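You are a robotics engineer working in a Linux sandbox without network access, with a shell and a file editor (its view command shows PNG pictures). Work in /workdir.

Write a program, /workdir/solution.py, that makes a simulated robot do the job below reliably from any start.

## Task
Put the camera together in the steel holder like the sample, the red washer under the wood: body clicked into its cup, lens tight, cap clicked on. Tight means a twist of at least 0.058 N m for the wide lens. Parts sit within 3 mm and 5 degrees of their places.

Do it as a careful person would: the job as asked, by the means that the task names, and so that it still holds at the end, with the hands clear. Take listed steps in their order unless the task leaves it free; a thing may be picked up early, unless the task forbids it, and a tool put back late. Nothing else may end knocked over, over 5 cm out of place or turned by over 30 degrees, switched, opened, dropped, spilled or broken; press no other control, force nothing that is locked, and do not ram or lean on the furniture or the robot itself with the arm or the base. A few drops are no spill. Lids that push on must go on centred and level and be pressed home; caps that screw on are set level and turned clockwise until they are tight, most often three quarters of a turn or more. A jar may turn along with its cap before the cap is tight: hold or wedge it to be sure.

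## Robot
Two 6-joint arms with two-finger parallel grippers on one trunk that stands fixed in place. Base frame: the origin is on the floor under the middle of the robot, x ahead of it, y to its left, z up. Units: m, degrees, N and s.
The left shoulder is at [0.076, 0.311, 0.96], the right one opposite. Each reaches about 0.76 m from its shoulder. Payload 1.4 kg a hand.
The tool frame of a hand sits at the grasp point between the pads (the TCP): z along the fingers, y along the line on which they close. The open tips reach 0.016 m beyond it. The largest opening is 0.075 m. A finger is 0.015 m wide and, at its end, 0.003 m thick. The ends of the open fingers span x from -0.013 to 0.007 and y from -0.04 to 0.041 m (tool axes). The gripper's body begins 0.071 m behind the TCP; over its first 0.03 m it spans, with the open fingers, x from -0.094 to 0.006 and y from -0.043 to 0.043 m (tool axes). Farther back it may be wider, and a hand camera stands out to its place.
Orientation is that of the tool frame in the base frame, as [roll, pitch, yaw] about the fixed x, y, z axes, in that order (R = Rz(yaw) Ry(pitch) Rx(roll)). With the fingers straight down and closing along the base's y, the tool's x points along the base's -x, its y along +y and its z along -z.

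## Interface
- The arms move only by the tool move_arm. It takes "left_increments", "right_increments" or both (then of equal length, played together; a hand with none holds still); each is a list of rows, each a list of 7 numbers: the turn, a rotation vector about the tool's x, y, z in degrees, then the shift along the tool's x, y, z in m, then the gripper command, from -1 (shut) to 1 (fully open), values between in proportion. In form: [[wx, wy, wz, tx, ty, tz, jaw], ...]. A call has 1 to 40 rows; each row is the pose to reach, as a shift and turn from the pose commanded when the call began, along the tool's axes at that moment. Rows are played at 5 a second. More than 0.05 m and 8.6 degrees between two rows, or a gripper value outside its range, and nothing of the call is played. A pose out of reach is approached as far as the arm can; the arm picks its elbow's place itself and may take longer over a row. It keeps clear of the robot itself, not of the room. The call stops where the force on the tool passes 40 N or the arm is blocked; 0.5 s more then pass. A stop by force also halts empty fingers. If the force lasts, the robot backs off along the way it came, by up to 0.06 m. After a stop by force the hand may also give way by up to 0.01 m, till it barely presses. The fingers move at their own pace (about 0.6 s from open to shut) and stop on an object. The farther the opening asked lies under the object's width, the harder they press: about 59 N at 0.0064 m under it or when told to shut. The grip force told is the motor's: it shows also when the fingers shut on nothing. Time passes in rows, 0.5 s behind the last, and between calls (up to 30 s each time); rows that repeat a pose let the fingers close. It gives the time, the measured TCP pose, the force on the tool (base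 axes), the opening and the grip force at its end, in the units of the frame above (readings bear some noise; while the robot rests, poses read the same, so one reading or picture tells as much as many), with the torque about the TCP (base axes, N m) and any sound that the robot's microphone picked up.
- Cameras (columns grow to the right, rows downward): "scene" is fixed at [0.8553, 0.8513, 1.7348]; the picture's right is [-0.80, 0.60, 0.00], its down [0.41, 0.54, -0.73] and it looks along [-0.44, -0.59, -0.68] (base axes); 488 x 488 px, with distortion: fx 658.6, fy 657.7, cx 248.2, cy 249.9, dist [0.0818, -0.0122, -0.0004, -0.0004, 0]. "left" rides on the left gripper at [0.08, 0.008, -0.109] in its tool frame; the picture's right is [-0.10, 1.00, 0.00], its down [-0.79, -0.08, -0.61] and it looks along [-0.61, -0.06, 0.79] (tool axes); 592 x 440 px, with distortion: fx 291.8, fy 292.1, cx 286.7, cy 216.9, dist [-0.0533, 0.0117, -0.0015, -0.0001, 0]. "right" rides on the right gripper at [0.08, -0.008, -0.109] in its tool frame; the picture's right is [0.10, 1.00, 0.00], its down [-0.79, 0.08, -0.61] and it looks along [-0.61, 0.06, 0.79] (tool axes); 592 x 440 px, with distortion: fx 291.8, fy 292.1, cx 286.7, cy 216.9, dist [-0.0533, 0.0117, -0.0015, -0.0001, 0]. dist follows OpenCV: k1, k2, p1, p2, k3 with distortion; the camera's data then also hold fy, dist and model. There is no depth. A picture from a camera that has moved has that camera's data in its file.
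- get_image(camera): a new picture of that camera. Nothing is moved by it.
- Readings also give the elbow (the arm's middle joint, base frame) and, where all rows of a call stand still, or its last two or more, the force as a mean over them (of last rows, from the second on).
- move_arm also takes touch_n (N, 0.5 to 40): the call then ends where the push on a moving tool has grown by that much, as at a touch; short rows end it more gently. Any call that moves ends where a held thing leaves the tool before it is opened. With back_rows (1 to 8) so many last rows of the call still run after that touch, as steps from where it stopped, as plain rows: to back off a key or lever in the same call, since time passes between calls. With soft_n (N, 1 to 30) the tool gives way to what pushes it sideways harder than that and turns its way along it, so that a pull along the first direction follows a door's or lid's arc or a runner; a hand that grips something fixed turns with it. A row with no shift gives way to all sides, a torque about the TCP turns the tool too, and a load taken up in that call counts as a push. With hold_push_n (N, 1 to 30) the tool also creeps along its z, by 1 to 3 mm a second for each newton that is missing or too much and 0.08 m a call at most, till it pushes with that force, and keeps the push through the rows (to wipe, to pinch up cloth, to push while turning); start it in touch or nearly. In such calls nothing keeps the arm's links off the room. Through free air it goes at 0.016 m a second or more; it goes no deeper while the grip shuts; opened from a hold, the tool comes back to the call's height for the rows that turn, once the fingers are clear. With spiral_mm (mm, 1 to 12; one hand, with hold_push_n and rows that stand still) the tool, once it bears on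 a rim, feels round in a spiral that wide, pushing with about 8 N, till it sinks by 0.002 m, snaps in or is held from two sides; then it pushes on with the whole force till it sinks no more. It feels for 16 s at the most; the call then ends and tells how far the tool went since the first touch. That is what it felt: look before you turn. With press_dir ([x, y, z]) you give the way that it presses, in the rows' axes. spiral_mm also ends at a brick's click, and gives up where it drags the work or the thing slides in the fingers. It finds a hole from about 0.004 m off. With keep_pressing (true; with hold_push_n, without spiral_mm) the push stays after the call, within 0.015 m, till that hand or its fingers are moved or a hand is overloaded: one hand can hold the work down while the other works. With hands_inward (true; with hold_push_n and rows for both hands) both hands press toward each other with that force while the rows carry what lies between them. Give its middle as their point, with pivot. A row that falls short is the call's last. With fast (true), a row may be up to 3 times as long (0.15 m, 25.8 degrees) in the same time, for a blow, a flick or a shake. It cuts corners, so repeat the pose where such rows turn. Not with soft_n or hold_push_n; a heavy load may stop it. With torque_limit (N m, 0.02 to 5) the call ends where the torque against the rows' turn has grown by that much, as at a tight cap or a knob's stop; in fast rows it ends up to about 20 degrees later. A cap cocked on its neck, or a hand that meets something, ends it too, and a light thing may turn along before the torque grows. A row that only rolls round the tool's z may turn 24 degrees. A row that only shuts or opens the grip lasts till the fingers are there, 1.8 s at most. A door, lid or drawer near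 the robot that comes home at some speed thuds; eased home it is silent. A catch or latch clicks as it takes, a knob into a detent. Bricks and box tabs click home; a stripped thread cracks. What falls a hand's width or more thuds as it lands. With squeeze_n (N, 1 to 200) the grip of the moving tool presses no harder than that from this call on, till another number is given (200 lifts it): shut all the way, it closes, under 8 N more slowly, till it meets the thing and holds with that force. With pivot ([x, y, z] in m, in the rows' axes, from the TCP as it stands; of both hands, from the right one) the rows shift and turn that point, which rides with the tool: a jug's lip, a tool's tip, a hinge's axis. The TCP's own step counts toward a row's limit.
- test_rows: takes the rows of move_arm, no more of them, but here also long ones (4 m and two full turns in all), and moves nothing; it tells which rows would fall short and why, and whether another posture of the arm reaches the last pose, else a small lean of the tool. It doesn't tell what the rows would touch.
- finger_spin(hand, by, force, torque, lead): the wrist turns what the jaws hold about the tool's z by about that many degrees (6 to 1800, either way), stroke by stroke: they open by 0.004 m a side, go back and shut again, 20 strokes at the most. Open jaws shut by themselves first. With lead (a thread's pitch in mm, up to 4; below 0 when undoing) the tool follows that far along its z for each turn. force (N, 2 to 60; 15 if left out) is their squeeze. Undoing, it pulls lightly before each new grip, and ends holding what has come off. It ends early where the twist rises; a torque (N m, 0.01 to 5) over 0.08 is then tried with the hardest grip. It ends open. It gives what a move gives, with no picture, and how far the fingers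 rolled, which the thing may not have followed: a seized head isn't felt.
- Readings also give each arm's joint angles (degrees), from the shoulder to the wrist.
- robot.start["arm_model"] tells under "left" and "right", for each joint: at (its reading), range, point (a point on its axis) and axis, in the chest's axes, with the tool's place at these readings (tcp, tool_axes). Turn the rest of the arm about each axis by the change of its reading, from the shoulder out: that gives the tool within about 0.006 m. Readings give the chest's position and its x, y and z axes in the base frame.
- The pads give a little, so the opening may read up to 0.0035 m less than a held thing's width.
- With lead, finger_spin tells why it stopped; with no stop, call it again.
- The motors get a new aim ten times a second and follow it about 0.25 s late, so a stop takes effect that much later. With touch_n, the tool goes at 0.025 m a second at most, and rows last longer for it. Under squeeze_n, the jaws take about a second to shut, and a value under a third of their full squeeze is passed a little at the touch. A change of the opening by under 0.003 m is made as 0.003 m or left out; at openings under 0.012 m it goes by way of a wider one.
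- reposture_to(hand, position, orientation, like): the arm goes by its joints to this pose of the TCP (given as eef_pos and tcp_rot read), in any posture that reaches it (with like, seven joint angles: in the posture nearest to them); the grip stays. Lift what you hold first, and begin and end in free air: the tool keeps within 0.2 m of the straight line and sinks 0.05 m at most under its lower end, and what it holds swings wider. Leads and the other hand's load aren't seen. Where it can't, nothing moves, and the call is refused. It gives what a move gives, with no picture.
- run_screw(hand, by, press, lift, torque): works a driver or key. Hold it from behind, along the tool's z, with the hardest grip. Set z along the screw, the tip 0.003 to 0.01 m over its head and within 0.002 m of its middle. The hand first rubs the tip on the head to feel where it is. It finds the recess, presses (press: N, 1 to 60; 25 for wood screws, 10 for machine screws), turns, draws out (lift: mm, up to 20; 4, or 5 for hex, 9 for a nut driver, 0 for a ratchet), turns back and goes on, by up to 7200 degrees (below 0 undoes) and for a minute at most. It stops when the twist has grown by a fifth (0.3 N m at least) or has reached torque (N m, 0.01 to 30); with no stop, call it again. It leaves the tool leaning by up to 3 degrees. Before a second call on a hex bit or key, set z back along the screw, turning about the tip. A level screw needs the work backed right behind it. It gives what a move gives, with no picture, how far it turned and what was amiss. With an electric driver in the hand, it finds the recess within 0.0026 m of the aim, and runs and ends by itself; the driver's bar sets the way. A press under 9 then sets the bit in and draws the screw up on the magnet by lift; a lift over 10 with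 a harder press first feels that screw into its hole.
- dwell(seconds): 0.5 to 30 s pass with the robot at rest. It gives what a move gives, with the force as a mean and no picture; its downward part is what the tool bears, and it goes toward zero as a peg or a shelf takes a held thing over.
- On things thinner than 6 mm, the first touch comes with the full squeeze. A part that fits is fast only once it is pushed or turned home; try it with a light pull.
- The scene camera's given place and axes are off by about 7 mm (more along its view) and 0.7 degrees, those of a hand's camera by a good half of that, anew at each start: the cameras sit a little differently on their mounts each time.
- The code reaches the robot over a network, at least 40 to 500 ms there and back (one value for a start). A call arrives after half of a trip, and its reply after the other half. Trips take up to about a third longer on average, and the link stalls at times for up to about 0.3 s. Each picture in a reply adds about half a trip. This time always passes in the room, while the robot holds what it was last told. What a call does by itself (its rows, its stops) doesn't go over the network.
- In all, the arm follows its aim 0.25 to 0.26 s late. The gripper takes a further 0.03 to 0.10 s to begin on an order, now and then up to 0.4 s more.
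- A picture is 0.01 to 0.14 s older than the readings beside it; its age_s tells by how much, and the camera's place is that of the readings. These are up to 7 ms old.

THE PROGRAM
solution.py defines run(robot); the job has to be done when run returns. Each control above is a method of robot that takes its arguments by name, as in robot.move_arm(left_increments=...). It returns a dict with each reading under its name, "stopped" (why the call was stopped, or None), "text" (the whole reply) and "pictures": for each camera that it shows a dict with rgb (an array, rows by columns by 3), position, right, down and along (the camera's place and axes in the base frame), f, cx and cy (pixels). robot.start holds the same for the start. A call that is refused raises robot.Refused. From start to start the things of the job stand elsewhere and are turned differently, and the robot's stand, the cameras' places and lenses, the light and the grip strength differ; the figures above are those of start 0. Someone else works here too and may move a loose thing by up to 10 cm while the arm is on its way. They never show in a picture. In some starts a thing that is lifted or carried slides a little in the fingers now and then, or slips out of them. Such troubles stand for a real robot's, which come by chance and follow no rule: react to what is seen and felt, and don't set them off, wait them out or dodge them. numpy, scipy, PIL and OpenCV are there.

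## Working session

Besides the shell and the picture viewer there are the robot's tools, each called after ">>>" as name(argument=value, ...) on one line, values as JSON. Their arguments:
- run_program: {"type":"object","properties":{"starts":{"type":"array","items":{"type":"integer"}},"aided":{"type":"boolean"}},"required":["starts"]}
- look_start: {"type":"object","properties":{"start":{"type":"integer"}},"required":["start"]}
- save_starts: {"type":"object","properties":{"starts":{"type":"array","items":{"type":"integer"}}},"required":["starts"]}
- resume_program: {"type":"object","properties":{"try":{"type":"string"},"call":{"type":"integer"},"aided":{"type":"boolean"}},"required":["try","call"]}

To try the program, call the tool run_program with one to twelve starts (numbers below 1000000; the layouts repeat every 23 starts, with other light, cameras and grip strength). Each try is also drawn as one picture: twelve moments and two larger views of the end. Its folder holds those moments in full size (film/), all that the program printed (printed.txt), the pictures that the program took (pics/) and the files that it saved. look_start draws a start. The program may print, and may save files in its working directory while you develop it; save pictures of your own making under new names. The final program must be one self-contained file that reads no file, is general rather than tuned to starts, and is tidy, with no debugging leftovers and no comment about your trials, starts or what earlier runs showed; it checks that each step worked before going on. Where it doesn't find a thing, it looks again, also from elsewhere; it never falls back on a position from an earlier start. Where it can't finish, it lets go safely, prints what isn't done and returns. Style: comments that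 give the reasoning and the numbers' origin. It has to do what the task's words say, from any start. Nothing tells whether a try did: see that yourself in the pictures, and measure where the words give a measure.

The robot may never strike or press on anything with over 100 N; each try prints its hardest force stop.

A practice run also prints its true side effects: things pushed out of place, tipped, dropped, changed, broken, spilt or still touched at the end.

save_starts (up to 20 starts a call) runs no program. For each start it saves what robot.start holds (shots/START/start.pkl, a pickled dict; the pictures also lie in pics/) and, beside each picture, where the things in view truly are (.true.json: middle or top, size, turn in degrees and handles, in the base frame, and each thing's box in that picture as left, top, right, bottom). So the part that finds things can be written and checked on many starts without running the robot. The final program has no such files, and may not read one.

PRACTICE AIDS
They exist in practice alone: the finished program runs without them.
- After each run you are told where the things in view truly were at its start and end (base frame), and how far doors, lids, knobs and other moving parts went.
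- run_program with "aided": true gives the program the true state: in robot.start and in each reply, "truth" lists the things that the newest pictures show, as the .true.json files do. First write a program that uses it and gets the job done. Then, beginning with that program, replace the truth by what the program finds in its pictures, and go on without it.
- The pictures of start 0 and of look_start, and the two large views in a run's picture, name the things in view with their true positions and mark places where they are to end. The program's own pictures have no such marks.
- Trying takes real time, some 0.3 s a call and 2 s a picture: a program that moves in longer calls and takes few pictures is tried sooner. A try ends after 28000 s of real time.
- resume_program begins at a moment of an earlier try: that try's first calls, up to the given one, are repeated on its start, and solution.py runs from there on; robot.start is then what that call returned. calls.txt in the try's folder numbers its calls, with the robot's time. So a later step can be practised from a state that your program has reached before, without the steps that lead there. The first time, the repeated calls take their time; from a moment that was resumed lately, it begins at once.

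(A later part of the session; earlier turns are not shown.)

View /workdir/view/a.png

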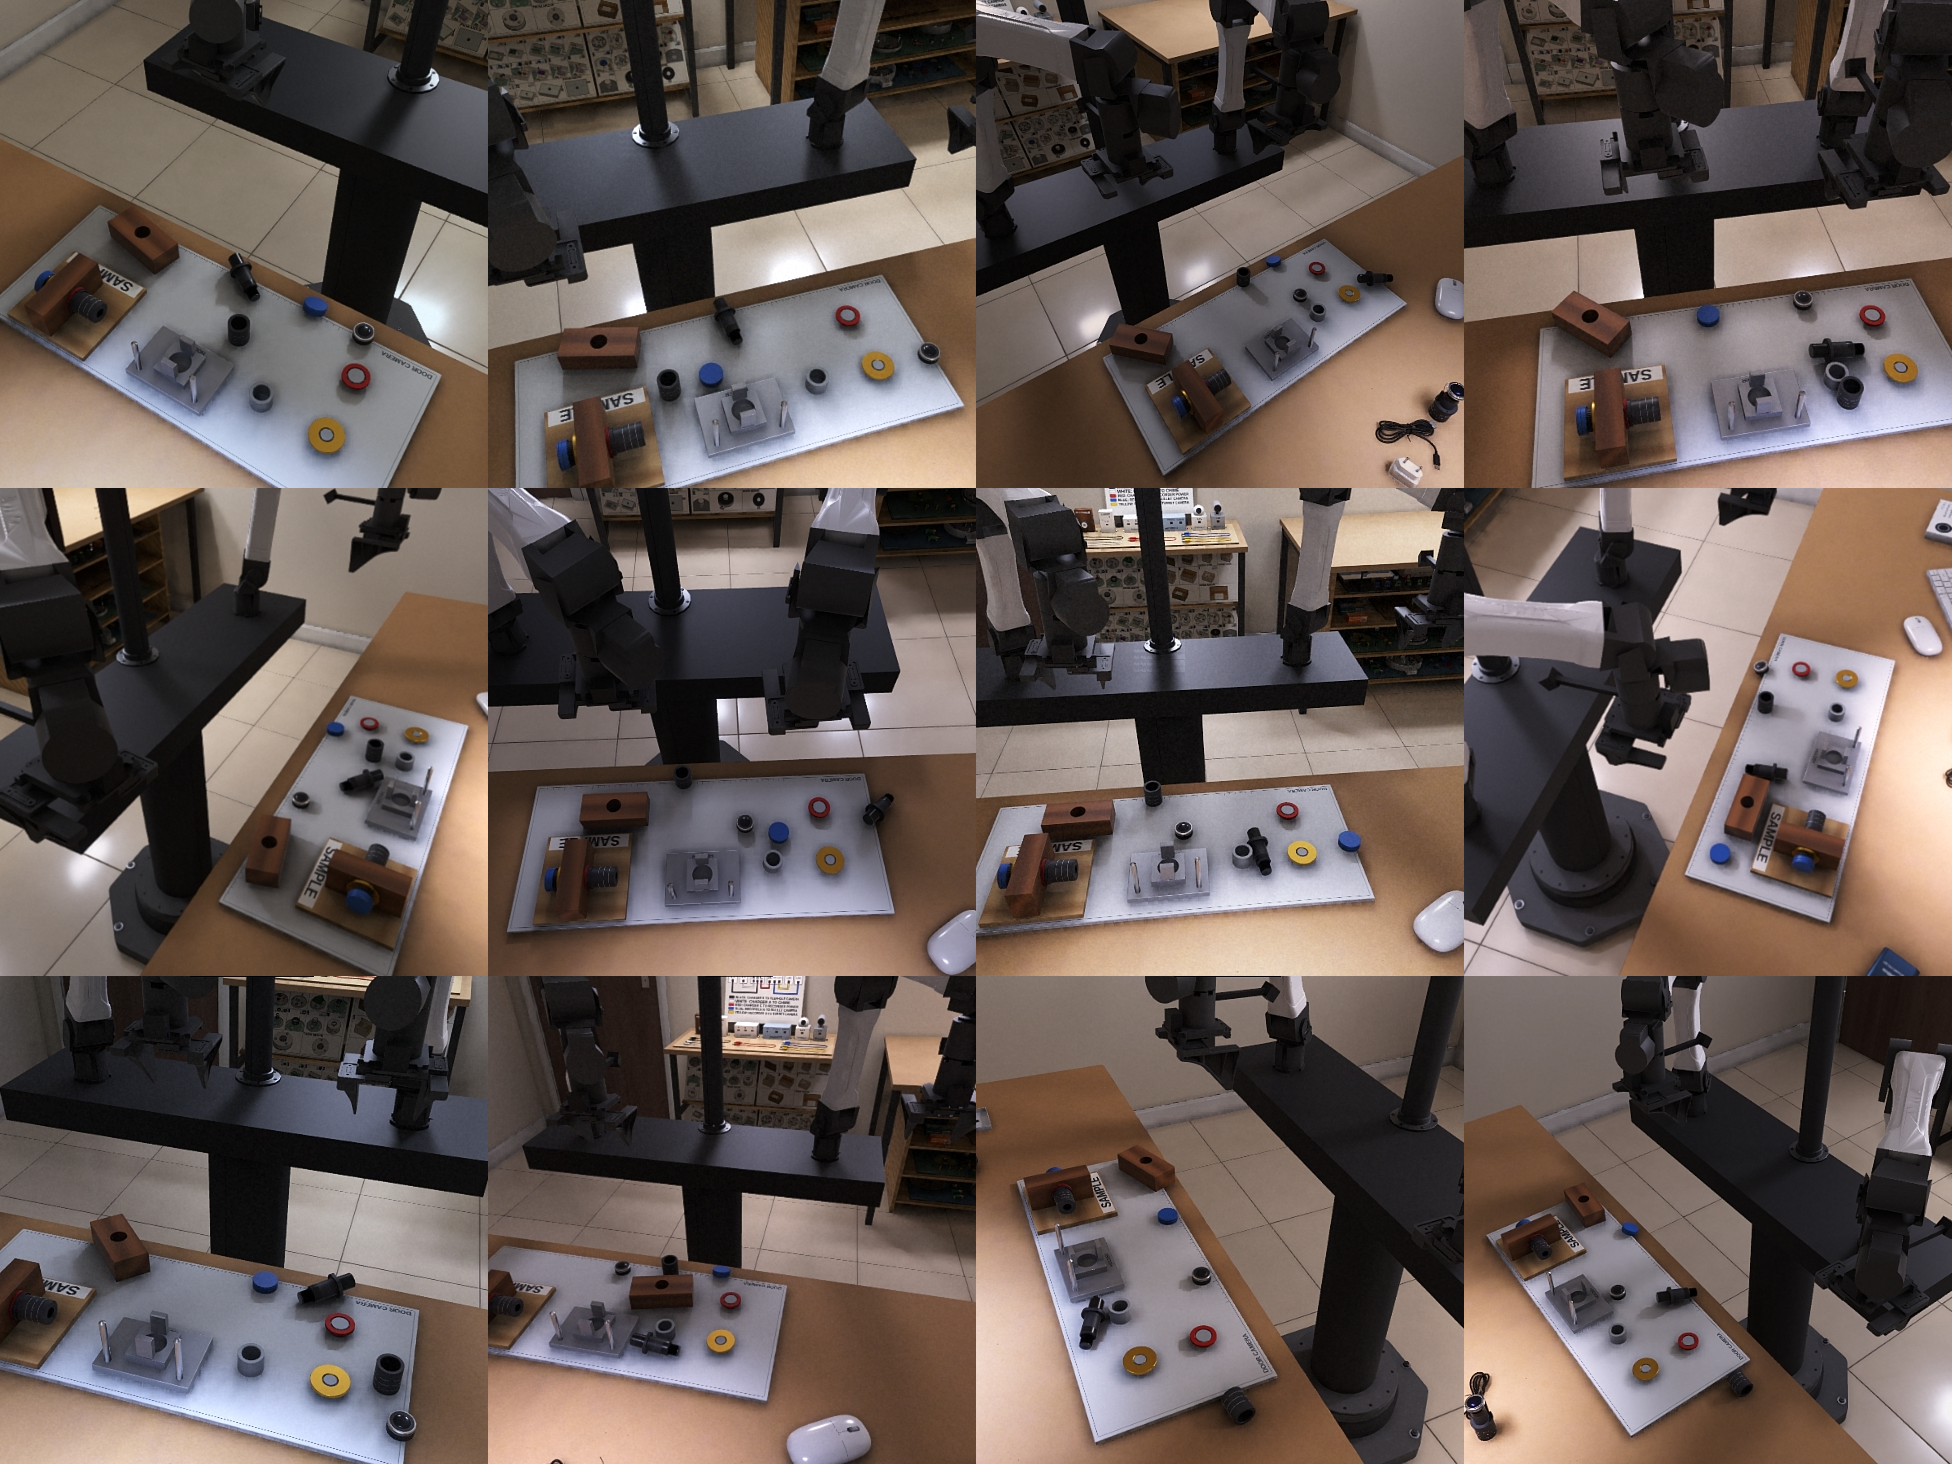

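View /workdir/view/b.png

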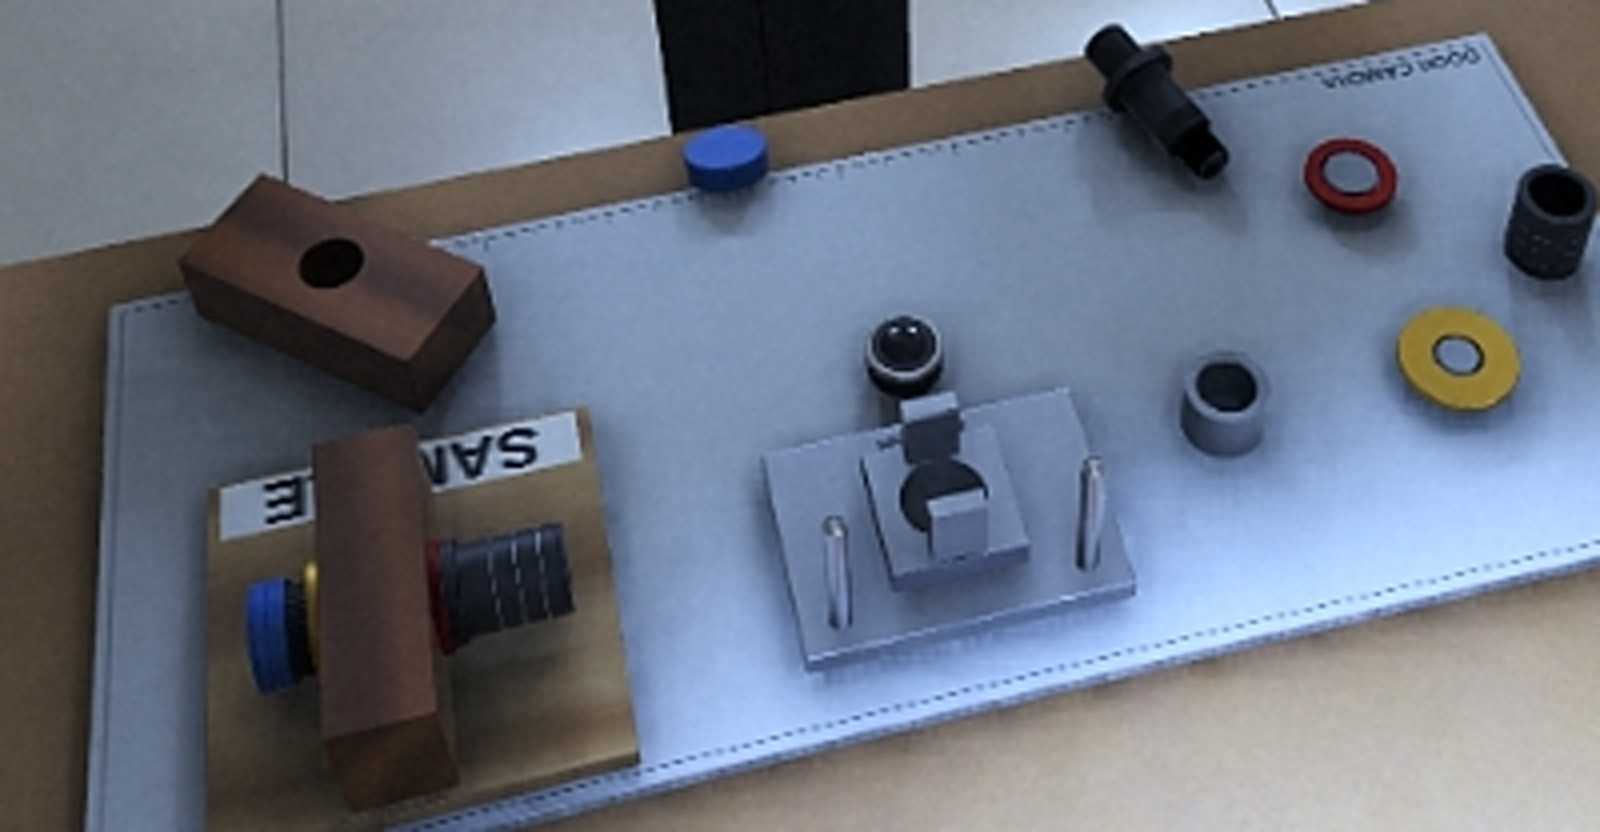

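```bash
cd /workdir && python3 -c "
import json,glob
for i in range(23):
    d={}
    for c in ['scene','right','left']:
        for t in json.load(open(f'shots/{i}/pics/000_{c}.true.json'))['things']:
            d[t['name']]=t
    b=d['red washer']['centre']; b=[round(b[0]+.055,3),round(b[1]-.205,3)]
    s=f'{i:2d} B{b[:2]} '
    for n in ['grooved cup','camera body','door piece','wide lens','lens cap']:
        t=d.get(n)
        if t is None: s+=' | '+n+' none'; continue
        c=t['centre']
        s+=f' | {n.split()[-1]} {c[0]-b[0]:.3f},{c[1]-b[1]:.3f},{c[2]:.3f} y{t[\"yaw\"]:.0f} t{t[\"tilt\"]}'
    if i>15: print(s)
import pickle
for i in range(23):
    s=pickle.load(open(f'shots/{i}/start.pkl','rb'))
    print(i,s['left_eef_pos'],s['left_tcp_rot'],s['right_eef_pos'],s['right_tcp_rot'],s['chest position'],s['scene']['position'],s['scene']['f'],s['left']['f'],s['left']['rgb'].shape,s['right']['f'])
"
```

```text
16 B[0.495, -0.09]  | cup -0.018,0.112,0.776 y27 t0 | body -0.015,0.025,0.772 y-45 t97 | piece -0.094,-0.194,0.775 y104 t0 | lens -0.095,-0.063,0.766 y37 t0 | cap -0.111,0.158,0.764 y-8 t0
17 B[0.445, 0.06]  | cup -0.121,-0.035,0.776 y-19 t0 | body -0.048,0.308,0.769 y-136 t107 | piece -0.062,-0.150,0.775 y-90 t0 | lens -0.031,0.073,0.766 y-80 t0 | cap -0.012,0.130,0.764 y84 t0
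18 B[0.495, 0.01]  | cup -0.112,-0.029,0.776 y91 t0 | body 0.035,0.143,0.772 y98 t97 | piece -0.062,-0.150,0.775 y-90 t0 | lens -0.028,0.024,0.766 y-7 t0 | cap 0.021,0.292,0.764 y158 t0
19 B[0.545, 0.06]  | cup -0.098,0.088,0.776 y-70 t0 | body -0.051,-0.064,0.772 y-85 t97 | piece -0.062,-0.150,0.775 y-90 t0 | lens -0.136,0.186,0.763 y55 t20 | cap -0.080,-0.247,0.764 y-124 t0
20 B[0.545, 0.06]  | cup 0.018,0.272,0.776 y-100 t0 | body -0.111,0.176,0.772 y38 t97 | piece -0.108,-0.128,0.775 y-135 t0 | lens 0.075,0.293,0.766 y26 t0 | cap -0.108,0.092,0.764 y-113 t0
21 B[0.545, -0.04]  | cup -0.110,0.072,0.776 y174 t0 | body 0.073,0.111,0.772 y179 t97 | piece -0.042,0.081,0.775 y-75 t0 | lens -0.099,-0.023,0.766 y127 t0 | cap -0.132,0.169,0.762 y-10 t21
22 B[0.545, 0.06]  | cup -0.054,0.327,0.765 y-174 t90 | body 0.085,0.123,0.772 y152 t97 | piece -0.109,-0.223,0.775 y112 t0 | lens -0.099,0.088,0.766 y-140 t0 | cap -0.101,-0.078,0.764 y123 t0Traceback (most recent call last):
  File "<string>", line 19, in <module>
    print(i,s['left_eef_pos'],s['left_tcp_rot'],s['right_eef_pos'],s['right_tcp_rot'],s['chest position'],s['scene']['position'],s['scene']['f'],s['left']['f'],s['left']['rgb'].shape,s['right']['f'])
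                                                                                                          ~^^^^^^^^^
KeyError: 'scene'
```

>>> look_start(start=13)

```text
time_s: 0.0
left_eef_pos: [0.2787, 0.4401, 0.9785]
left_tcp_rot: [179.3, -0.1, -179.8]
left_wrist_force: [-0.4, -0.5, -0.2]
left_wrist_torque: [0.0, 0.02, 0.0]
left_width: 0.075
left_gripper_force: 0.0
left_joint angles: [-27.7, 5.3, 0.0, 99.4, 75.0, 90.7, -27.5]
left_elbow: [0.0999, 0.3211, 1.2229]
right_eef_pos: [0.3406, -0.2002, 0.9811]
right_tcp_rot: [179.3, 0.4, 180.0]
right_wrist_force: [-0.1, 1.1, -0.2]
right_wrist_torque: [-0.01, -0.02, -0.02]
right_width: 0.075
right_gripper_force: 0.1
right_joint angles: [16.8, 14.3, 0.0, 88.2, 77.0, 89.4, 16.8]
right_elbow: [0.1409, -0.2751, 1.216]
chest position: [0.0002, -0.0, 0.9598]
chest axes: [[1.0, -0.0002, 0.0], [0.0002, 1.0, 0.0], [0.0, 0.0, 1.0]]
pictures: runs/003_start13/pics/000_scene.png, runs/003_start13/pics/000_right.png, runs/003_start13/pics/000_left.png
```

```bash
cd /workdir && python3 -c "
import pickle
for i in range(23):
    s=pickle.load(open(f'shots/{i}/start.pkl','rb'))
    p=s['pictures'] if 'pictures' in s else s
    print(i,s['left_eef_pos'],s['right_eef_pos'],s['chest position'],p['scene']['position'],p['scene']['f'],p['left']['f'],p['left']['rgb'].shape,p['right']['f'],p['right']['cx'],p['right']['cy'],p['right']['dist'])
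print(s.keys())
"
python3 -c "
import cv2,numpy as np
ims=[cv2.imread(f'/workdir/runs/003_start13/pics/000_{c}.png') for c in ['scene','right']]
ims=[cv2.resize(i,None,fx=2,fy=2,interpolation=cv2.INTER_CUBIC) for i in ims]
h=max(i.shape[0] for i in ims)
cv2.imwrite('/workdir/view/a.png',np.hstack([np.pad(i,((0,h-i.shape[0]),(0,0),(0,0))) for i in ims]))
"
```

```text
0 [0.2563, 0.4714, 0.98] [0.2504, -0.1124, 1.0231] [-0.0, 0.0002, 0.9599] [0.8553 0.8513 1.7348] 658.6 291.8 (440, 592, 3) 291.8 286.7 216.9 [-0.0533  0.0117 -0.0015 -0.0001  0.    ]
1 [0.2703, 0.4539, 0.9793] [0.2969, -0.1501, 0.9811] [-0.0002, -0.0001, 0.9599] [0.9223 0.9509 1.5789] 658.6 291.8 (440, 592, 3) 291.8 286.7 216.9 [-0.0533  0.0117 -0.0015 -0.0001  0.    ]
2 [0.2526, 0.4756, 0.9805] [0.2618, -0.0766, 0.9814] [-0.0, 0.0, 0.9599] [0.4857 0.7603 1.457 ] 658.6 291.8 (440, 592, 3) 291.8 286.7 216.9 [-0.0533  0.0117 -0.0015 -0.0001  0.    ]
3 [0.2528, 0.4775, 1.0272] [0.3022, -0.1328, 0.9809] [-0.0, 0.0, 0.9599] [0.6973 0.7761 1.3386] 658.6 291.8 (440, 592, 3) 291.8 286.7 216.9 [-0.0533  0.0117 -0.0015 -0.0001  0.    ]
4 [0.2616, 0.4628, 0.9799] [0.3172, -0.1012, 0.9813] [0.0001, -0.0, 0.96] [ 1.1034 -0.347   1.4336] 500.0 291.8 (440, 592, 3) 291.8 286.7 216.9 [-0.0533  0.0117 -0.0015 -0.0001  0.    ]
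5 [0.2534, 0.4713, 0.9815] [0.3093, -0.1351, 0.9861] [0.0001, 0.0, 0.9599] [0.5651 0.7798 1.4279] 658.6 291.8 (440, 592, 3) 291.8 286.7 216.9 [-0.0533  0.0117 -0.0015 -0.0001  0.    ]
6 [0.2579, 0.4727, 0.9795] [0.2987, -0.148, 1.0114] [-0.0, 0.0001, 0.9601] [0.4019 0.6448 1.5955] 579.7 291.8 (440, 592, 3) 291.8 286.7 216.9 [-0.0533  0.0117 -0.0015 -0.0001  0.    ]
7 [0.2986, 0.1468, 0.9815] [0.258, -0.0919, 1.0181] [-0.0, 0.0, 0.9599] [ 0.5724 -0.5521  1.5187] 518.4 291.8 (440, 592, 3) 291.8 286.7 216.9 [-0.0533  0.0117 -0.0015 -0.0001  0.    ]
8 [0.2817, 0.4381, 0.9797] [0.336, -0.2087, 0.9805] [0.0, 0.0001, 0.9601] [ 0.8024 -0.215   1.5905] 501.9 291.8 (440, 592, 3) 291.8 286.7 216.9 [-0.0533  0.0117 -0.0015 -0.0001  0.    ]
9 [0.2279, 0.5026, 0.9808] [0.271, -0.0458, 0.9807] [-0.0, 0.0001, 0.96] [ 1.0335 -0.3022  1.3657] 452.0 291.8 (440, 592, 3) 291.8 286.7 216.9 [-0.0533  0.0117 -0.0015 -0.0001  0.    ]
10 [0.2665, 0.4604, 0.9779] [0.2555, -0.091, 1.002] [0.0, -0.0002, 0.9602] [ 1.0282 -0.1408  1.4794] 546.7 291.8 (440, 592, 3) 291.8 286.7 216.9 [-0.0533  0.0117 -0.0015 -0.0001  0.    ]
11 [0.316, 0.2799, 0.9813] [0.2721, -0.0312, 0.981] [-0.0, 0.0001, 0.9601] [ 0.6533 -0.4713  1.435 ] 456.0 291.8 (440, 592, 3) 291.8 286.7 216.9 [-0.0533  0.0117 -0.0015 -0.0001  0.    ]
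12 [0.2802, 0.4406, 0.9801] [0.3041, -0.1355, 1.0037] [0.0, 0.0, 0.9599] [0.9392 0.28   1.5453] 658.6 291.8 (440, 592, 3) 291.8 286.7 216.9 [-0.0533  0.0117 -0.0015 -0.0001  0.    ]
13 [0.2787, 0.4401, 0.9785] [0.3406, -0.2002, 0.9811] [0.0002, -0.0, 0.9598] [ 0.8658 -0.1035  1.4918] 563.3 291.8 (440, 592, 3) 291.8 286.7 216.9 [-0.0533  0.0117 -0.0015 -0.0001  0.    ]
14 [0.3081, 0.2463, 1.0154] [0.2631, -0.074, 1.0142] [0.0001, -0.0001, 0.9599] [ 0.8987 -0.2934  1.4784] 408.0 291.8 (440, 592, 3) 291.8 286.7 216.9 [-0.0533  0.0117 -0.0015 -0.0001  0.    ]
15 [0.3274, 0.2218, 0.9811] [0.269, -0.0536, 0.9808] [-0.0001, -0.0, 0.9601] [ 0.8837 -0.069   1.4757] 572.1 291.8 (440, 592, 3) 291.8 286.7 216.9 [-0.0533  0.0117 -0.0015 -0.0001  0.    ]
16 [0.2815, 0.4295, 0.9789] [0.2384, -0.4902, 0.9794] [-0.0, 0.0, 0.9602] [ 0.6266 -0.7657  1.418 ] 520.7 291.8 (440, 592, 3) 291.8 286.7 216.9 [-0.0533  0.0117 -0.0015 -0.0001  0.    ]
17 [0.3283, 0.2205, 1.0032] [0.2699, -0.0512, 0.9813] [0.0, 0.0, 0.9601] [0.7582 0.1038 1.5678] 497.5 291.8 (440, 592, 3) 291.8 286.7 216.9 [-0.0533  0.0117 -0.0015 -0.0001  0.    ]
18 [0.2425, 0.4869, 0.9798] [0.3144, -0.1124, 0.9817] [0.0001, -0.0002, 0.9601] [1.0551 0.0598 1.3771] 500.2 291.8 (440, 592, 3) 291.8 286.7 216.9 [-0.0533  0.0117 -0.0015 -0.0001  0.    ]
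19 [0.2662, 0.4536, 0.9787] [0.2951, -0.1537, 0.9815] [0.0001, 0.0, 0.9598] [ 0.6131 -0.6489  1.8073] 658.6 291.8 (440, 592, 3) 291.8 286.7 216.9 [-0.0533  0.0117 -0.0015 -0.0001  0.    ]
20 [0.2878, 0.2691, 0.981] [0.2722, -0.0308, 0.9812] [-0.0, 0.0, 0.9601] [1.0916 0.3151 1.3301] 622.9 291.8 (440, 592, 3) 291.8 286.7 216.9 [-0.0533  0.0117 -0.0015 -0.0001  0.    ]
21 [0.2487, 0.4812, 1.0172] [0.3125, -0.1167, 0.9813] [-0.0, 0.0, 0.9601] [1.0683 0.2979 1.3537] 452.2 291.8 (440, 592, 3) 291.8 286.7 216.9 [-0.0533  0.0117 -0.0015 -0.0001  0.    ]
22 [0.2352, 0.4955, 0.9796] [0.315, -0.1038, 0.9812] [-0.0001, -0.0001, 0.9602] [0.6998 0.8003 1.4493] 614.8 291.8 (440, 592, 3) 291.8 286.7 216.9 [-0.0533  0.0117 -0.0015 -0.0001  0.    ]
dict_keys(['stopped', 'text', 'time_s', 'left_eef_pos', 'left_tcp_rot', 'left_wrist_force', 'left_wrist_torque', 'left_width', 'left_gripper_force', 'left_joint angles', 'left_elbow', 'right_eef_pos', 'right_tcp_rot', 'right_wrist_force', 'right_wrist_torque', 'right_width', 'right_gripper_force', 'right_joint angles', 'right_elbow', 'chest position', 'chest axes', 'pictures', 'arm_model'])
```

View /workdir/view/a.png

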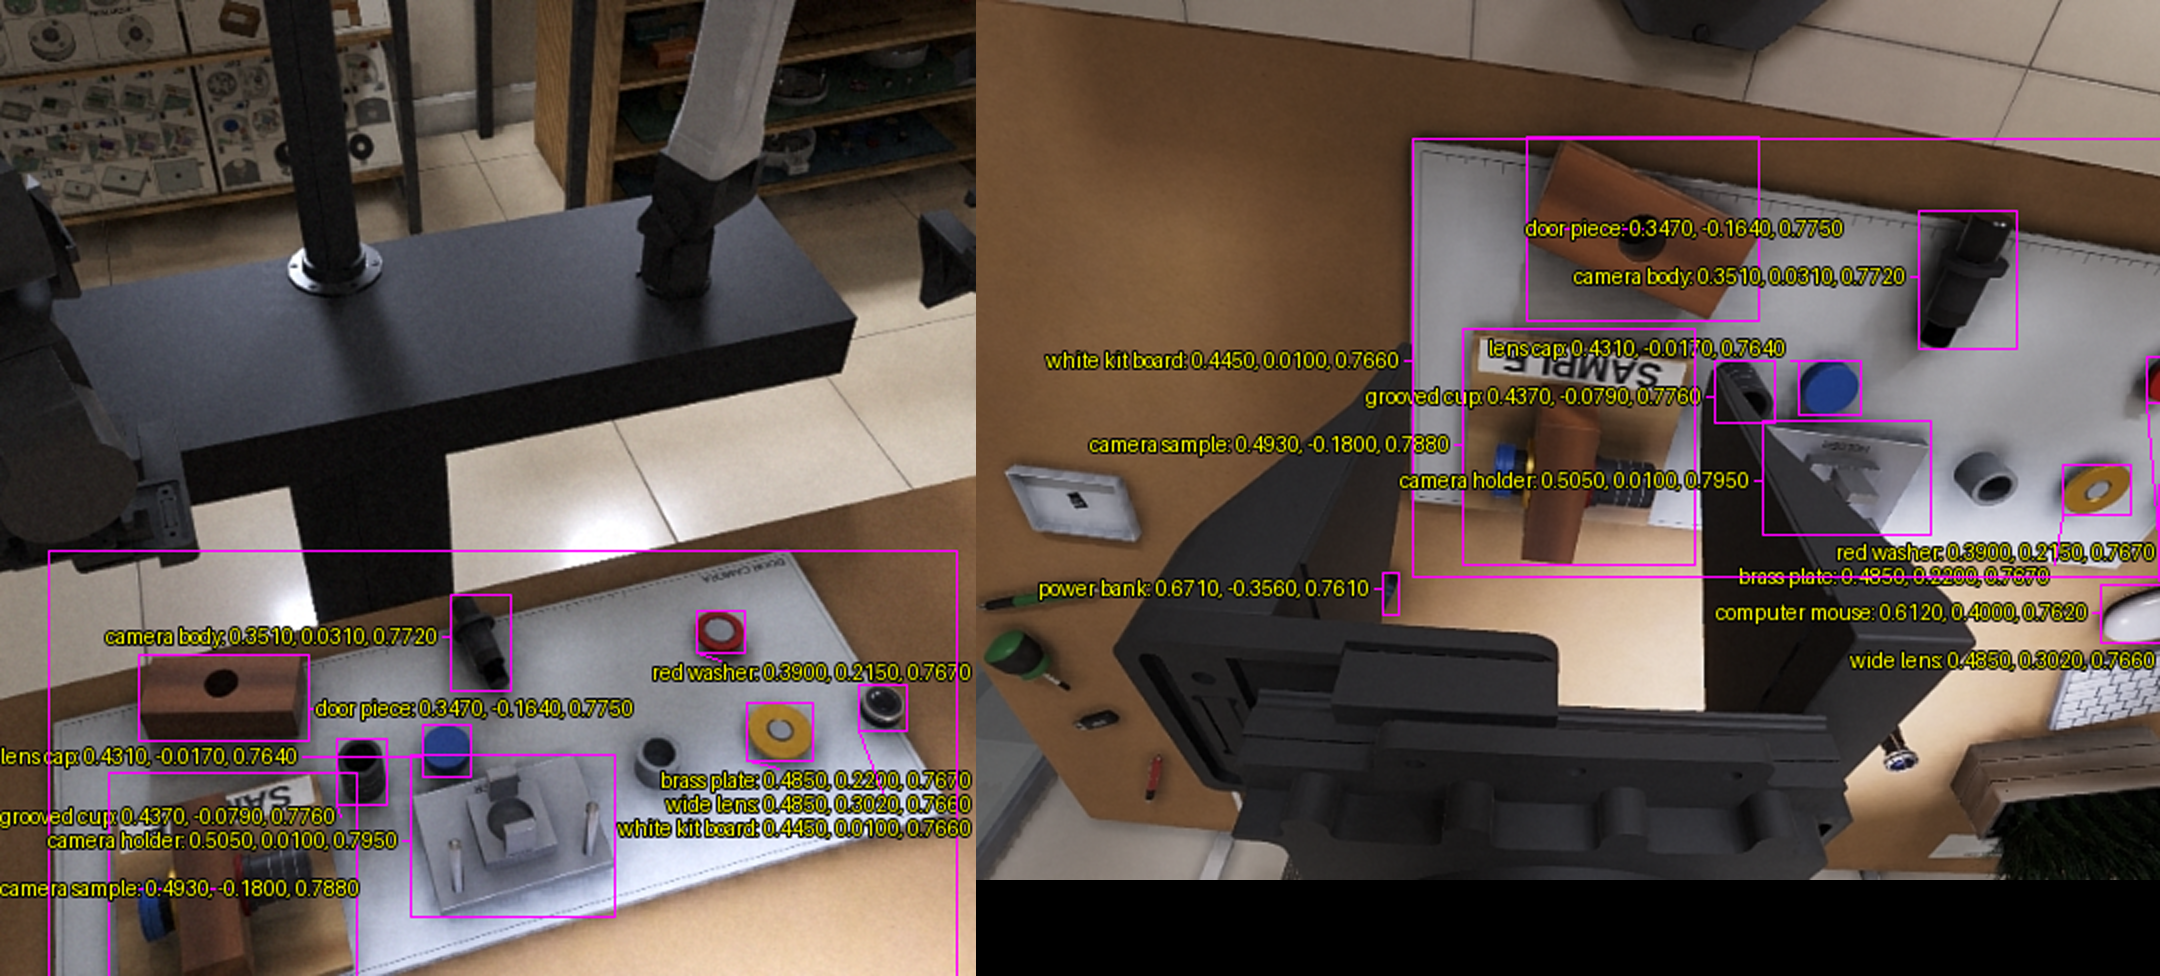

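```bash
cd /workdir && cat > tools/xlib.py <<'EOF'
import numpy as np, pickle, cv2, time
from scipy.spatial.transform import Rotation as Rot
def Rm(rpy): return Rot.from_euler('xyz', rpy, degrees=True).as_matrix()
def rv(v): return Rot.from_rotvec(np.radians(v)).as_matrix()
def Rz(a): return rv([0,0,a])
def Ry(a): return rv([0,a,0])
def Rx(a): return rv([a,0,0])
DOWN=np.diag([-1.,1,-1])
class X:
    def __init__(s, robot):
        s.r=robot; s.last=robot.start; s.jaw={'left':1.,'right':1.}; s.log=[]; s.n=0
    def pose(s,h): return np.array(s.last[h+'_eef_pos']), Rm(s.last[h+'_tcp_rot'])
    def call(s,name,**k):
        out=getattr(s.r,name)(**k); 
        if 'left_eef_pos' in out or 'right_eef_pos' in out: s.last={**s.last,**out}
        s.log.append((name,k,out)); return out
    def rel(s,h,dp,dR=None,jaw=None,step=0.04,astep=8,hold=0,**k):
        """dp, dR in base axes"""
        p,R=s.pose(h)
        if jaw is not None: s.jaw[h]=jaw
        t=R.T@np.asarray(dp,float); w=np.zeros(3) if dR is None else R.T@Rot.from_matrix(dR).as_rotvec(degrees=True)
        n=int(max(1,np.ceil(np.linalg.norm(t)/step),np.ceil(np.linalg.norm(w)/astep)))
        rows=[[*(w*i/n),*(t*i/n),s.jaw[h]] for i in range(1,n+1)]
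        rows+= [rows[-1]]*hold
        return s.call('move_arm',**{h+'_increments':[[float(a) for a in r] for r in rows]},**k)
    def go(s,h,p,R,jaw=None,**k):
        p0,R0=s.pose(h)
        return s.rel(h,np.asarray(p)-p0,R@R0.T,jaw,**k)
    def look(s,h,target,yaw,tilt,dist):
        """camera looks at target from dist; tilt = tool pitch"""
        R=Rz(yaw)@Ry(tilt)@DOWN
        sy=1 if h=='left' else -1
        c=np.array([0.08,0.008*sy,-0.109]); a=np.array([-0.61,-0.06*sy,0.79])
        a=rv([0,14,0])@a
        p=np.asarray(target)-R@(c+a*dist)
        return s.go(h,p,R,hold=2)
    def save(s,name='log.pkl'):
        pickle.dump((s.r.start,s.log),open(name,'wb'))
EOF
cat tools/xlib.py > solution.py; cat >> solution.py <<'EOF'
def run(robot):
    x=X(robot)
    T={t['name']:np.array(t['centre']) for t in robot.start['truth']}
    print(T)
    def sh(h,*a):
        o=x.look(h,*a); print(a,o['text'],list(o.keys()),list(o['pictures'].keys()))
    H=T['camera holder']
    sh('right',T['camera sample'],0,20,0.25)
    sh('right',T['camera sample'],0,20,0.19)
    sh('right',H,0,20,0.22)
    sh('right',H,0,-10,0.17)
    sh('right',H,50,-10,0.17)
    sh('right',H,90,-20,0.17)
    sh('right',T['camera body']+[0,0,0.05],60,0,0.19)
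    sh('right',T['camera body'],30,20,0.19)
    sh('right',T['camera body'],30,0,0.16)
    x.rel('right',[0,0,0.1])
    x.go('right',[0.3,-0.3,1.0],DOWN)
    sh('left',T['brass plate'],0,20,0.2)
    sh('left',T['grooved cup'],0,20,0.2)
    sh('left',T['grooved cup'],0,0,0.16)
    x.save()
EOF
```

```text
(no output)
```

>>> run_program(starts=[0], aided=true)

```text
start 0: the program ran to its end; ended at 23 s after 14 calls; force stops 0; side effects: none; picture: runs/004_start0/film.png
truly, at the start (base frame, m): grooved cup middle [0.42, 0.341, 0.766], turned -3.0 degrees; red washer middle [0.44, 0.215, 0.767], turned -90.0 degrees; door piece middle [0.41, -0.232, 0.775], turned -95.0 degrees; brass plate middle [0.535, 0.22, 0.767], turned -90.0 degrees; camera body middle [0.395, 0.112, 0.772], turned -109.0 degrees; wide lens middle [0.481, 0.032, 0.766], turned -109.0 degrees; lens cap middle [0.364, -0.115, 0.762], turned 76.0 degrees; white kit board middle [0.495, 0.01, 0.766], turned -90.0 degrees; camera sample middle [0.543, -0.18, 0.788], turned -90.0 degrees; camera holder middle [0.555, 0.01, 0.795], turned -90.0 degrees; left mouse button middle [0.637, 0.419, 0.763], turned to -0.0 degrees (shut 0.0, open 2.0)
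truly, at the end (base frame, m): grooved cup middle [0.42, 0.341, 0.766], turned -3.0 degrees; red washer middle [0.44, 0.215, 0.767], turned -90.0 degrees; door piece middle [0.41, -0.232, 0.775], turned -95.0 degrees; brass plate middle [0.535, 0.22, 0.767], turned -90.0 degrees; camera body middle [0.395, 0.112, 0.772], turned -109.0 degrees; wide lens middle [0.481, 0.032, 0.766], turned -109.0 degrees; lens cap middle [0.364, -0.115, 0.762], turned 76.0 degrees; left mouse button middle [0.637, 0.419, 0.763], turned to -0.0 degrees (shut 0.0, open 2.0); computer mouse middle [0.662, 0.4, 0.762], turned 120.0 degrees; right mouse button middle [0.657, 0.432, 0.763], turned to -0.0 degrees (shut 0.0, open 2.0); space key middle [0.705, 0.5, 0.759], slid to -0.0 (shut 0.0, open 0.002); right alt key middle [0.73, 0.447, 0.759], slid to -0.0 (shut 0.0, open 0.002); right control key middle [0.74, 0.427, 0.759], slid to -0.0 (shut 0.0, open 0.002); left arrow key middle [0.748, 0.41, 0.759], slid to -0.0 (shut 0.0, open 0.002); left alt key middle [0.679, 0.554, 0.759], slid to -0.0 (shut 0.0, open 0.002); menu key middle [0.67, 0.574, 0.759], slid to -0.0 (shut 0.0, open 0.002)
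truly, parts that move: left mouse button turns from 0 (shut) to 2 (open) degrees: -0 at the start, -0 to -0 on the way, -0 at the end; camera antenna turns from 0 (shut) to 90 (open) degrees: 1.3 at the start, 1.3 to 1.3 on the way, 1.3 at the end; right mouse button turns from 0 (shut) to 2 (open) degrees: -0 at the start, -0 to -0 on the way, -0 at the end; right alt key slides from 0 (shut) to 2 (open) mm: -0 at the start, -0 to -0 on the way, -0 at the end; right control key slides from 0 (shut) to 2 (open) mm: -0 at the start, -0 to -0 on the way, -0 at the end; left arrow key slides from 0 (shut) to 2 (open) mm: -0 at the start, -0 to -0 on the way, -0 at the end; space key slides from 0 (shut) to 2 (open) mm: -0 at the start, -0 to -0 on the way, -0 at the end; right arrow key slides from 0 (shut) to 2 (open) mm: -0 at the start, -0 to -0 on the way, -0 at the end
3.1]
left_elbow: [0.3059, 0.316, 1.095]
left hand out of reach, approached as far as the arm can: row 2 (row 2: joint 4 at its end (1 is at the shoulder); short by 0.02 m and 3.0 degrees)
right_eef_pos: [0.2957, -0.2978, 0.9927]
right_tcp_rot: [-179.8, -1.0, 179.5]
right_wrist_force: [-1.2, 0.7, -3.9]
right_wrist_torque: [-0.01, -0.03, -0.05]
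right_width: 0.0752
right_gripper_force: 0.0
right_joint angles: [0.5, 2.6, 0.0, 99.2, 79.2, 90.1, 0.9]
right_elbow: [0.0921, -0.2999, 1.2241]
left joints allow a turn about the tool's z of: [110.0, -120.0]
chest position: [-0.0, 0.0002, 0.9599]
chest axes: [[1.0, 0.0, 0.0], [0.0, 1.0, 0.0], [0.0, 0.0, 1.0]] ['stopped', 'text', 'time_s', 'left_eef_pos', 'left_tcp_rot', 'left_wrist_force', 'left_wrist_torque', 'left_width', 'left_gripper_force', 'left_joint angles', 'left_elbow', 'left hand out of reach, approached as far as the arm can', 'right_eef_pos', 'right_tcp_rot', 'right_wrist_force', 'right_wrist_torque', 'right_width', 'right_gripper_force', 'right_joint angles', 'right_elbow', "left joints allow a turn about the tool's z of", 'chest position', 'chest axes', 'truth', 'pictures'] []
(array([0.42 , 0.341, 0.766]), 0, 0, 0.16) time_s: 22.7
left_eef_pos: [0.4372, 0.3434, 0.7975]
left_tcp_rot: [179.7, -1.0, -179.9]
left_wrist_force: [4.6, 0.5, -1.0]
left_mean force: [4.87, 0.3, -1.2]
left_wrist_torque: [0.01, 0.04, 0.02]
left_width: 0.0752
left_gripper_force: 0.0
left_joint angles: [-5.8, 43.7, 0.0, 87.0, 50.3, 90.4, -5.6]
left_elbow: [0.261, 0.32, 1.1511]
right_eef_pos: [0.2959, -0.2979, 0.9929]
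right_tcp_rot: [-179.8, -1.0, 179.5]
right_wrist_force: [-0.5, -0.5, -1.6]
right_mean force: [-1.46, 0.18, -2.4]
right_wrist_torque: [0.02, -0.02, -0.06]
right_width: 0.0752
right_gripper_force: 0.0
right_joint angles: [0.5, 2.6, 0.0, 99.2, 79.2, 90.1, 0.9]
right_elbow: [0.0921, -0.2999, 1.2241]
left joints allow a turn about the tool's z of: [110.0, -130.0]
chest position: [-0.0, 0.0002, 0.9599]
chest axes: [[1.0, 0.0, 0.0], [0.0, 1.0, 0.0], [0.0, 0.0, 1.0]] ['stopped', 'text', 'time_s', 'left_eef_pos', 'left_tcp_rot', 'left_wrist_force', 'left_mean force', 'left_wrist_torque', 'left_width', 'left_gripper_force', 'left_joint angles', 'left_elbow', 'right_eef_pos', 'right_tcp_rot', 'right_wrist_force', 'right_mean force', 'right_wrist_torque', 'right_width', 'right_gripper_force', 'right_joint angles', 'right_elbow', "left joints allow a turn about the tool's z of", 'chest position', 'chest axes', 'truth', 'pictures'] []
```

```bash
cd /workdir && ls runs/004_start0 runs/004_start0/* | head -50; cat runs/004_start0/calls.txt | cut -c1-200; grep -E "out of reach|eef_pos|tcp_rot|^\(" runs/004_start0/printed.txt | cut -c1-200
```

```text
runs/004_start0/calls.txt
runs/004_start0/film.png
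runs/004_start0/log.pkl
runs/004_start0/printed.txt
runs/004_start0/solution.py

runs/004_start0:
calls.txt
film
film.png
log.pkl
pics
printed.txt
solution.py

runs/004_start0/film:
00_0s.png
01_0s.png
02_6s.png
03_6s.png
04_11s.png
05_11s.png
06_17s.png
07_17s.png
08_23s.png
09_23s.png
10_23s.png
11_23s.png

runs/004_start0/pics:
000_left.json
000_left.png
000_right.json
000_right.png
000_scene.json
000_scene.png
1 1.6 s move_arm
2 2.7 s move_arm
3 3.9 s move_arm
4 5.8 s move_arm
5 6.9 s move_arm
6 8.9 s move_arm
7 10.1 s move_arm
8 11.3 s move_arm
9 12.5 s move_arm
10 13.7 s move_arm
11 16.6 s move_arm
12 19.2 s move_arm
13 20.7 s move_arm
14 22.7 s move_arm
(array([ 0.543, -0.18 ,  0.788]), 0, 20, 0.25) time_s: 1.6
left_eef_pos: [0.2563, 0.4714, 0.98]
left_tcp_rot: [179.1, -0.3, -179.7]
right_eef_pos: [0.3542, -0.1396, 0.9831]
right_tcp_rot: [-179.6, -5.8, 179.9]
right hand out of reach, approached as far as the arm can: row 4 (row 4: joint 4 at its end (1 is at the shoulder); short by 0.038 m and 3.0 degrees)
chest axes: [[1.0, 0.0, 0.0], [0.0, 1.0, 0.0], [0.0, 0.0, 1.0]] ['stopped', 'text', 'time_s', 'left_eef_pos', 'left_tcp_rot', 'left_wrist_force', 'left_wrist_torque', 'left_width', 'left_gripper_force
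(array([ 0.543, -0.18 ,  0.788]), 0, 20, 0.19) time_s: 2.7
left_eef_pos: [0.2563, 0.4714, 0.98]
left_tcp_rot: [179.1, -0.3, -179.7]
right_eef_pos: [0.3731, -0.1445, 0.9694]
right_tcp_rot: [-179.6, -7.0, 179.8]
right hand out of reach, approached as far as the arm can: row 1 (row 1: joint 4 at its end (1 is at the shoulder); short by 0.012 m and 1.0 degrees)
chest axes: [[1.0, 0.0, 0.0], [0.0, 1.0, 0.0], [0.0, 0.0, 1.0]] ['stopped', 'text', 'time_s', 'left_eef_pos', 'left_tcp_rot', 'left_wrist_force', 'left_wrist_torque', 'left_width', 'left_gripper_force
(array([0.555, 0.01 , 0.795]), 0, 20, 0.22) time_s: 3.9
left_eef_pos: [0.2562, 0.4715, 0.98]
left_tcp_rot: [179.1, -0.3, -179.7]
right_eef_pos: [0.3791, -0.141, 0.9647]
right_tcp_rot: [-179.6, -6.9, 179.9]
right hand out of reach, approached as far as the arm can: row 1 (row 1: joint 4 at its end (1 is at the shoulder); short by 0.03 m and 2.0 degrees)
chest axes: [[1.0, 0.0, 0.0], [0.0, 1.0, 0.0], [0.0, 0.0, 1.0]] ['stopped', 'text', 'time_s', 'left_eef_pos', 'left_tcp_rot', 'left_wrist_force', 'left_wrist_torque', 'left_width', 'left_gripper_force
(array([0.555, 0.01 , 0.795]), 0, -10, 0.17) time_s: 5.8
left_eef_pos: [0.2563, 0.4715, 0.98]
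left_tcp_rot: [179.1, -0.3, -179.7]
right_eef_pos: [0.4561, -0.0752, 0.9161]
right_tcp_rot: [178.6, 0.4, -179.6]
right hand out of reach, approached as far as the arm can: row 4 (row 4: joint 4 at its end (1 is at the shoulder); short by 0.037 m and 2.0 degrees)
chest axes: [[1.0, 0.0, 0.0], [0.0, 1.0, 0.0], [0.0, 0.0, 1.0]] ['stopped', 'text', 'time_s', 'left_eef_pos', 'left_tcp_rot', 'left_wrist_force', 'left_wrist_torque', 'left_width', 'left_gripper_force
(array([0.555, 0.01 , 0.795]), 50, -10, 0.17) time_s: 6.9
left_eef_pos: [0.2563, 0.4714, 0.98]
left_tcp_rot: [179.1, -0.3, -179.7]
right_eef_pos: [0.4587, -0.0704, 0.909]
right_tcp_rot: [178.5, 1.0, -177.0]
right hand out of reach, approached as far as the arm can: row 1 (row 1: joint 4 at its end (1 is at the shoulder); short by 0.013 m and 4.0 degrees)
chest axes: [[1.0, 0.0, 0.0], [0.0, 1.0, 0.0], [0.0, 0.0, 1.0]] ['stopped', 'text', 'time_s', 'left_eef_pos', 'left_tcp_rot', 'left_wrist_force', 'left_wrist_torque', 'left_width', 'left_gripper_force
(array([0.555, 0.01 , 0.795]), 90, -20, 0.17) time_s: 8.9
left_eef_pos: [0.2563, 0.4714, 0.98]
left_tcp_rot: [179.1, -0.2, -179.7]
right_eef_pos: [0.4791, -0.0592, 0.8953]
right_tcp_rot: [177.3, 4.9, -162.7]
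right hand out of reach, approached as far as the arm can: row 3 (row 3: joint 4 at its end (1 is at the shoulder); short by 0.014 m and 7.0 degrees)
chest axes: [[1.0, 0.0, -0.0001], [0.0, 1.0, 0.0], [0.0001, 0.0, 1.0]] ['stopped', 'text', 'time_s', 'left_eef_pos', 'left_tcp_rot', 'left_wrist_force', 'left_wrist_torque', 'left_width', 'left_grippe
(array([0.395, 0.112, 0.822]), 60, 0, 0.19) time_s: 10.1
left_eef_pos: [0.2563, 0.4714, 0.98]
left_tcp_rot: [179.1, -0.2, -179.7]
right_eef_pos: [0.4717, -0.0482, 0.8918]
right_tcp_rot: [177.4, 4.6, -159.9]
right hand out of reach, approached as far as the arm can: row 1 (row 1: joint 4 at its end (1 is at the shoulder); short by 0.02 m and 5.0 degrees)
chest axes: [[1.0, 0.0, 0.0], [0.0, 1.0, 0.0], [0.0, 0.0, 1.0]] ['stopped', 'text', 'time_s', 'left_eef_pos', 'left_tcp_rot', 'left_wrist_force', 'left_wrist_torque', 'left_width', 'left_gripper_force
(array([0.395, 0.112, 0.772]), 30, 20, 0.19) time_s: 11.3
left_eef_pos: [0.2563, 0.4714, 0.98]
left_tcp_rot: [179.1, -0.2, -179.7]
right_eef_pos: [0.4696, -0.0464, 0.8896]
right_tcp_rot: [177.5, 4.1, -159.7]
right hand out of reach, approached as far as the arm can: row 1 (row 1: joint 4 at its end (1 is at the shoulder); short by 0.033 m and 5.0 degrees)
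chest axes: [[1.0, 0.0, 0.0], [0.0, 1.0, 0.0], [0.0, 0.0, 1.0]] ['stopped', 'text', 'time_s', 'left_eef_pos', 'left_tcp_rot', 'left_wrist_force', 'left_wrist_torque', 'left_width', 'left_gripper_force
(array([0.395, 0.112, 0.772]), 30, 0, 0.16) time_s: 12.5
left_eef_pos: [0.2563, 0.4714, 0.98]
left_tcp_rot: [179.1, -0.2, -179.8]
right_eef_pos: [0.4582, -0.0209, 0.8783]
right_tcp_rot: [177.5, 4.2, -157.8]
right hand out of reach, approached as far as the arm can: row 1 (row 1: joint 4 at its end (1 is at the shoulder); short by 0.01 m and 1.0 degrees)
chest axes: [[1.0, 0.0, 0.0001], [0.0, 1.0, 0.0], [-0.0001, 0.0, 1.0]] ['stopped', 'text', 'time_s', 'left_eef_pos', 'left_tcp_rot', 'left_wrist_force', 'left_wrist_torque', 'left_width', 'left_grippe
(array([0.535, 0.22 , 0.767]), 0, 20, 0.2) time_s: 19.2
left_eef_pos: [0.4478, 0.3177, 0.8905]
left_tcp_rot: [179.4, -12.1, 179.7]
left hand out of reach, approached as far as the arm can: row 8 (row 8: joint 4 at its end (1 is at the shoulder); short by 0.037 m and 2.0 degrees)
right_eef_pos: [0.2956, -0.2979, 0.9926]
right_tcp_rot: [-179.8, -1.1, 179.5]
chest axes: [[1.0, -0.0001, 0.0], [0.0001, 1.0, 0.0], [0.0, 0.0, 1.0]] ['stopped', 'text', 'time_s', 'left_eef_pos', 'left_tcp_rot', 'left_wrist_force', 'left_wrist_torque', 'left_width', 'left_grippe
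(array([0.42 , 0.341, 0.766]), 0, 20, 0.2) time_s: 20.7
left_eef_pos: [0.4436, 0.3301, 0.8526]
left_tcp_rot: [179.9, -17.2, -179.6]
left hand out of reach, approached as far as the arm can: row 2 (row 2: joint 4 at its end (1 is at the shoulder); short by 0.02 m and 3.0 degrees)
right_eef_pos: [0.2957, -0.2978, 0.9927]
right_tcp_rot: [-179.8, -1.0, 179.5]
chest axes: [[1.0, 0.0, 0.0], [0.0, 1.0, 0.0], [0.0, 0.0, 1.0]] ['stopped', 'text', 'time_s', 'left_eef_pos', 'left_tcp_rot', 'left_wrist_force', 'left_wrist_torque', 'left_width', 'left_gripper_force
(array([0.42 , 0.341, 0.766]), 0, 0, 0.16) time_s: 22.7
left_eef_pos: [0.4372, 0.3434, 0.7975]
left_tcp_rot: [179.7, -1.0, -179.9]
right_eef_pos: [0.2959, -0.2979, 0.9929]
right_tcp_rot: [-179.8, -1.0, 179.5]
chest axes: [[1.0, 0.0, 0.0], [0.0, 1.0, 0.0], [0.0, 0.0, 1.0]] ['stopped', 'text', 'time_s', 'left_eef_pos', 'left_tcp_rot', 'left_wrist_force', 'left_mean force', 'left_wrist_torque', 'left_width', 
```

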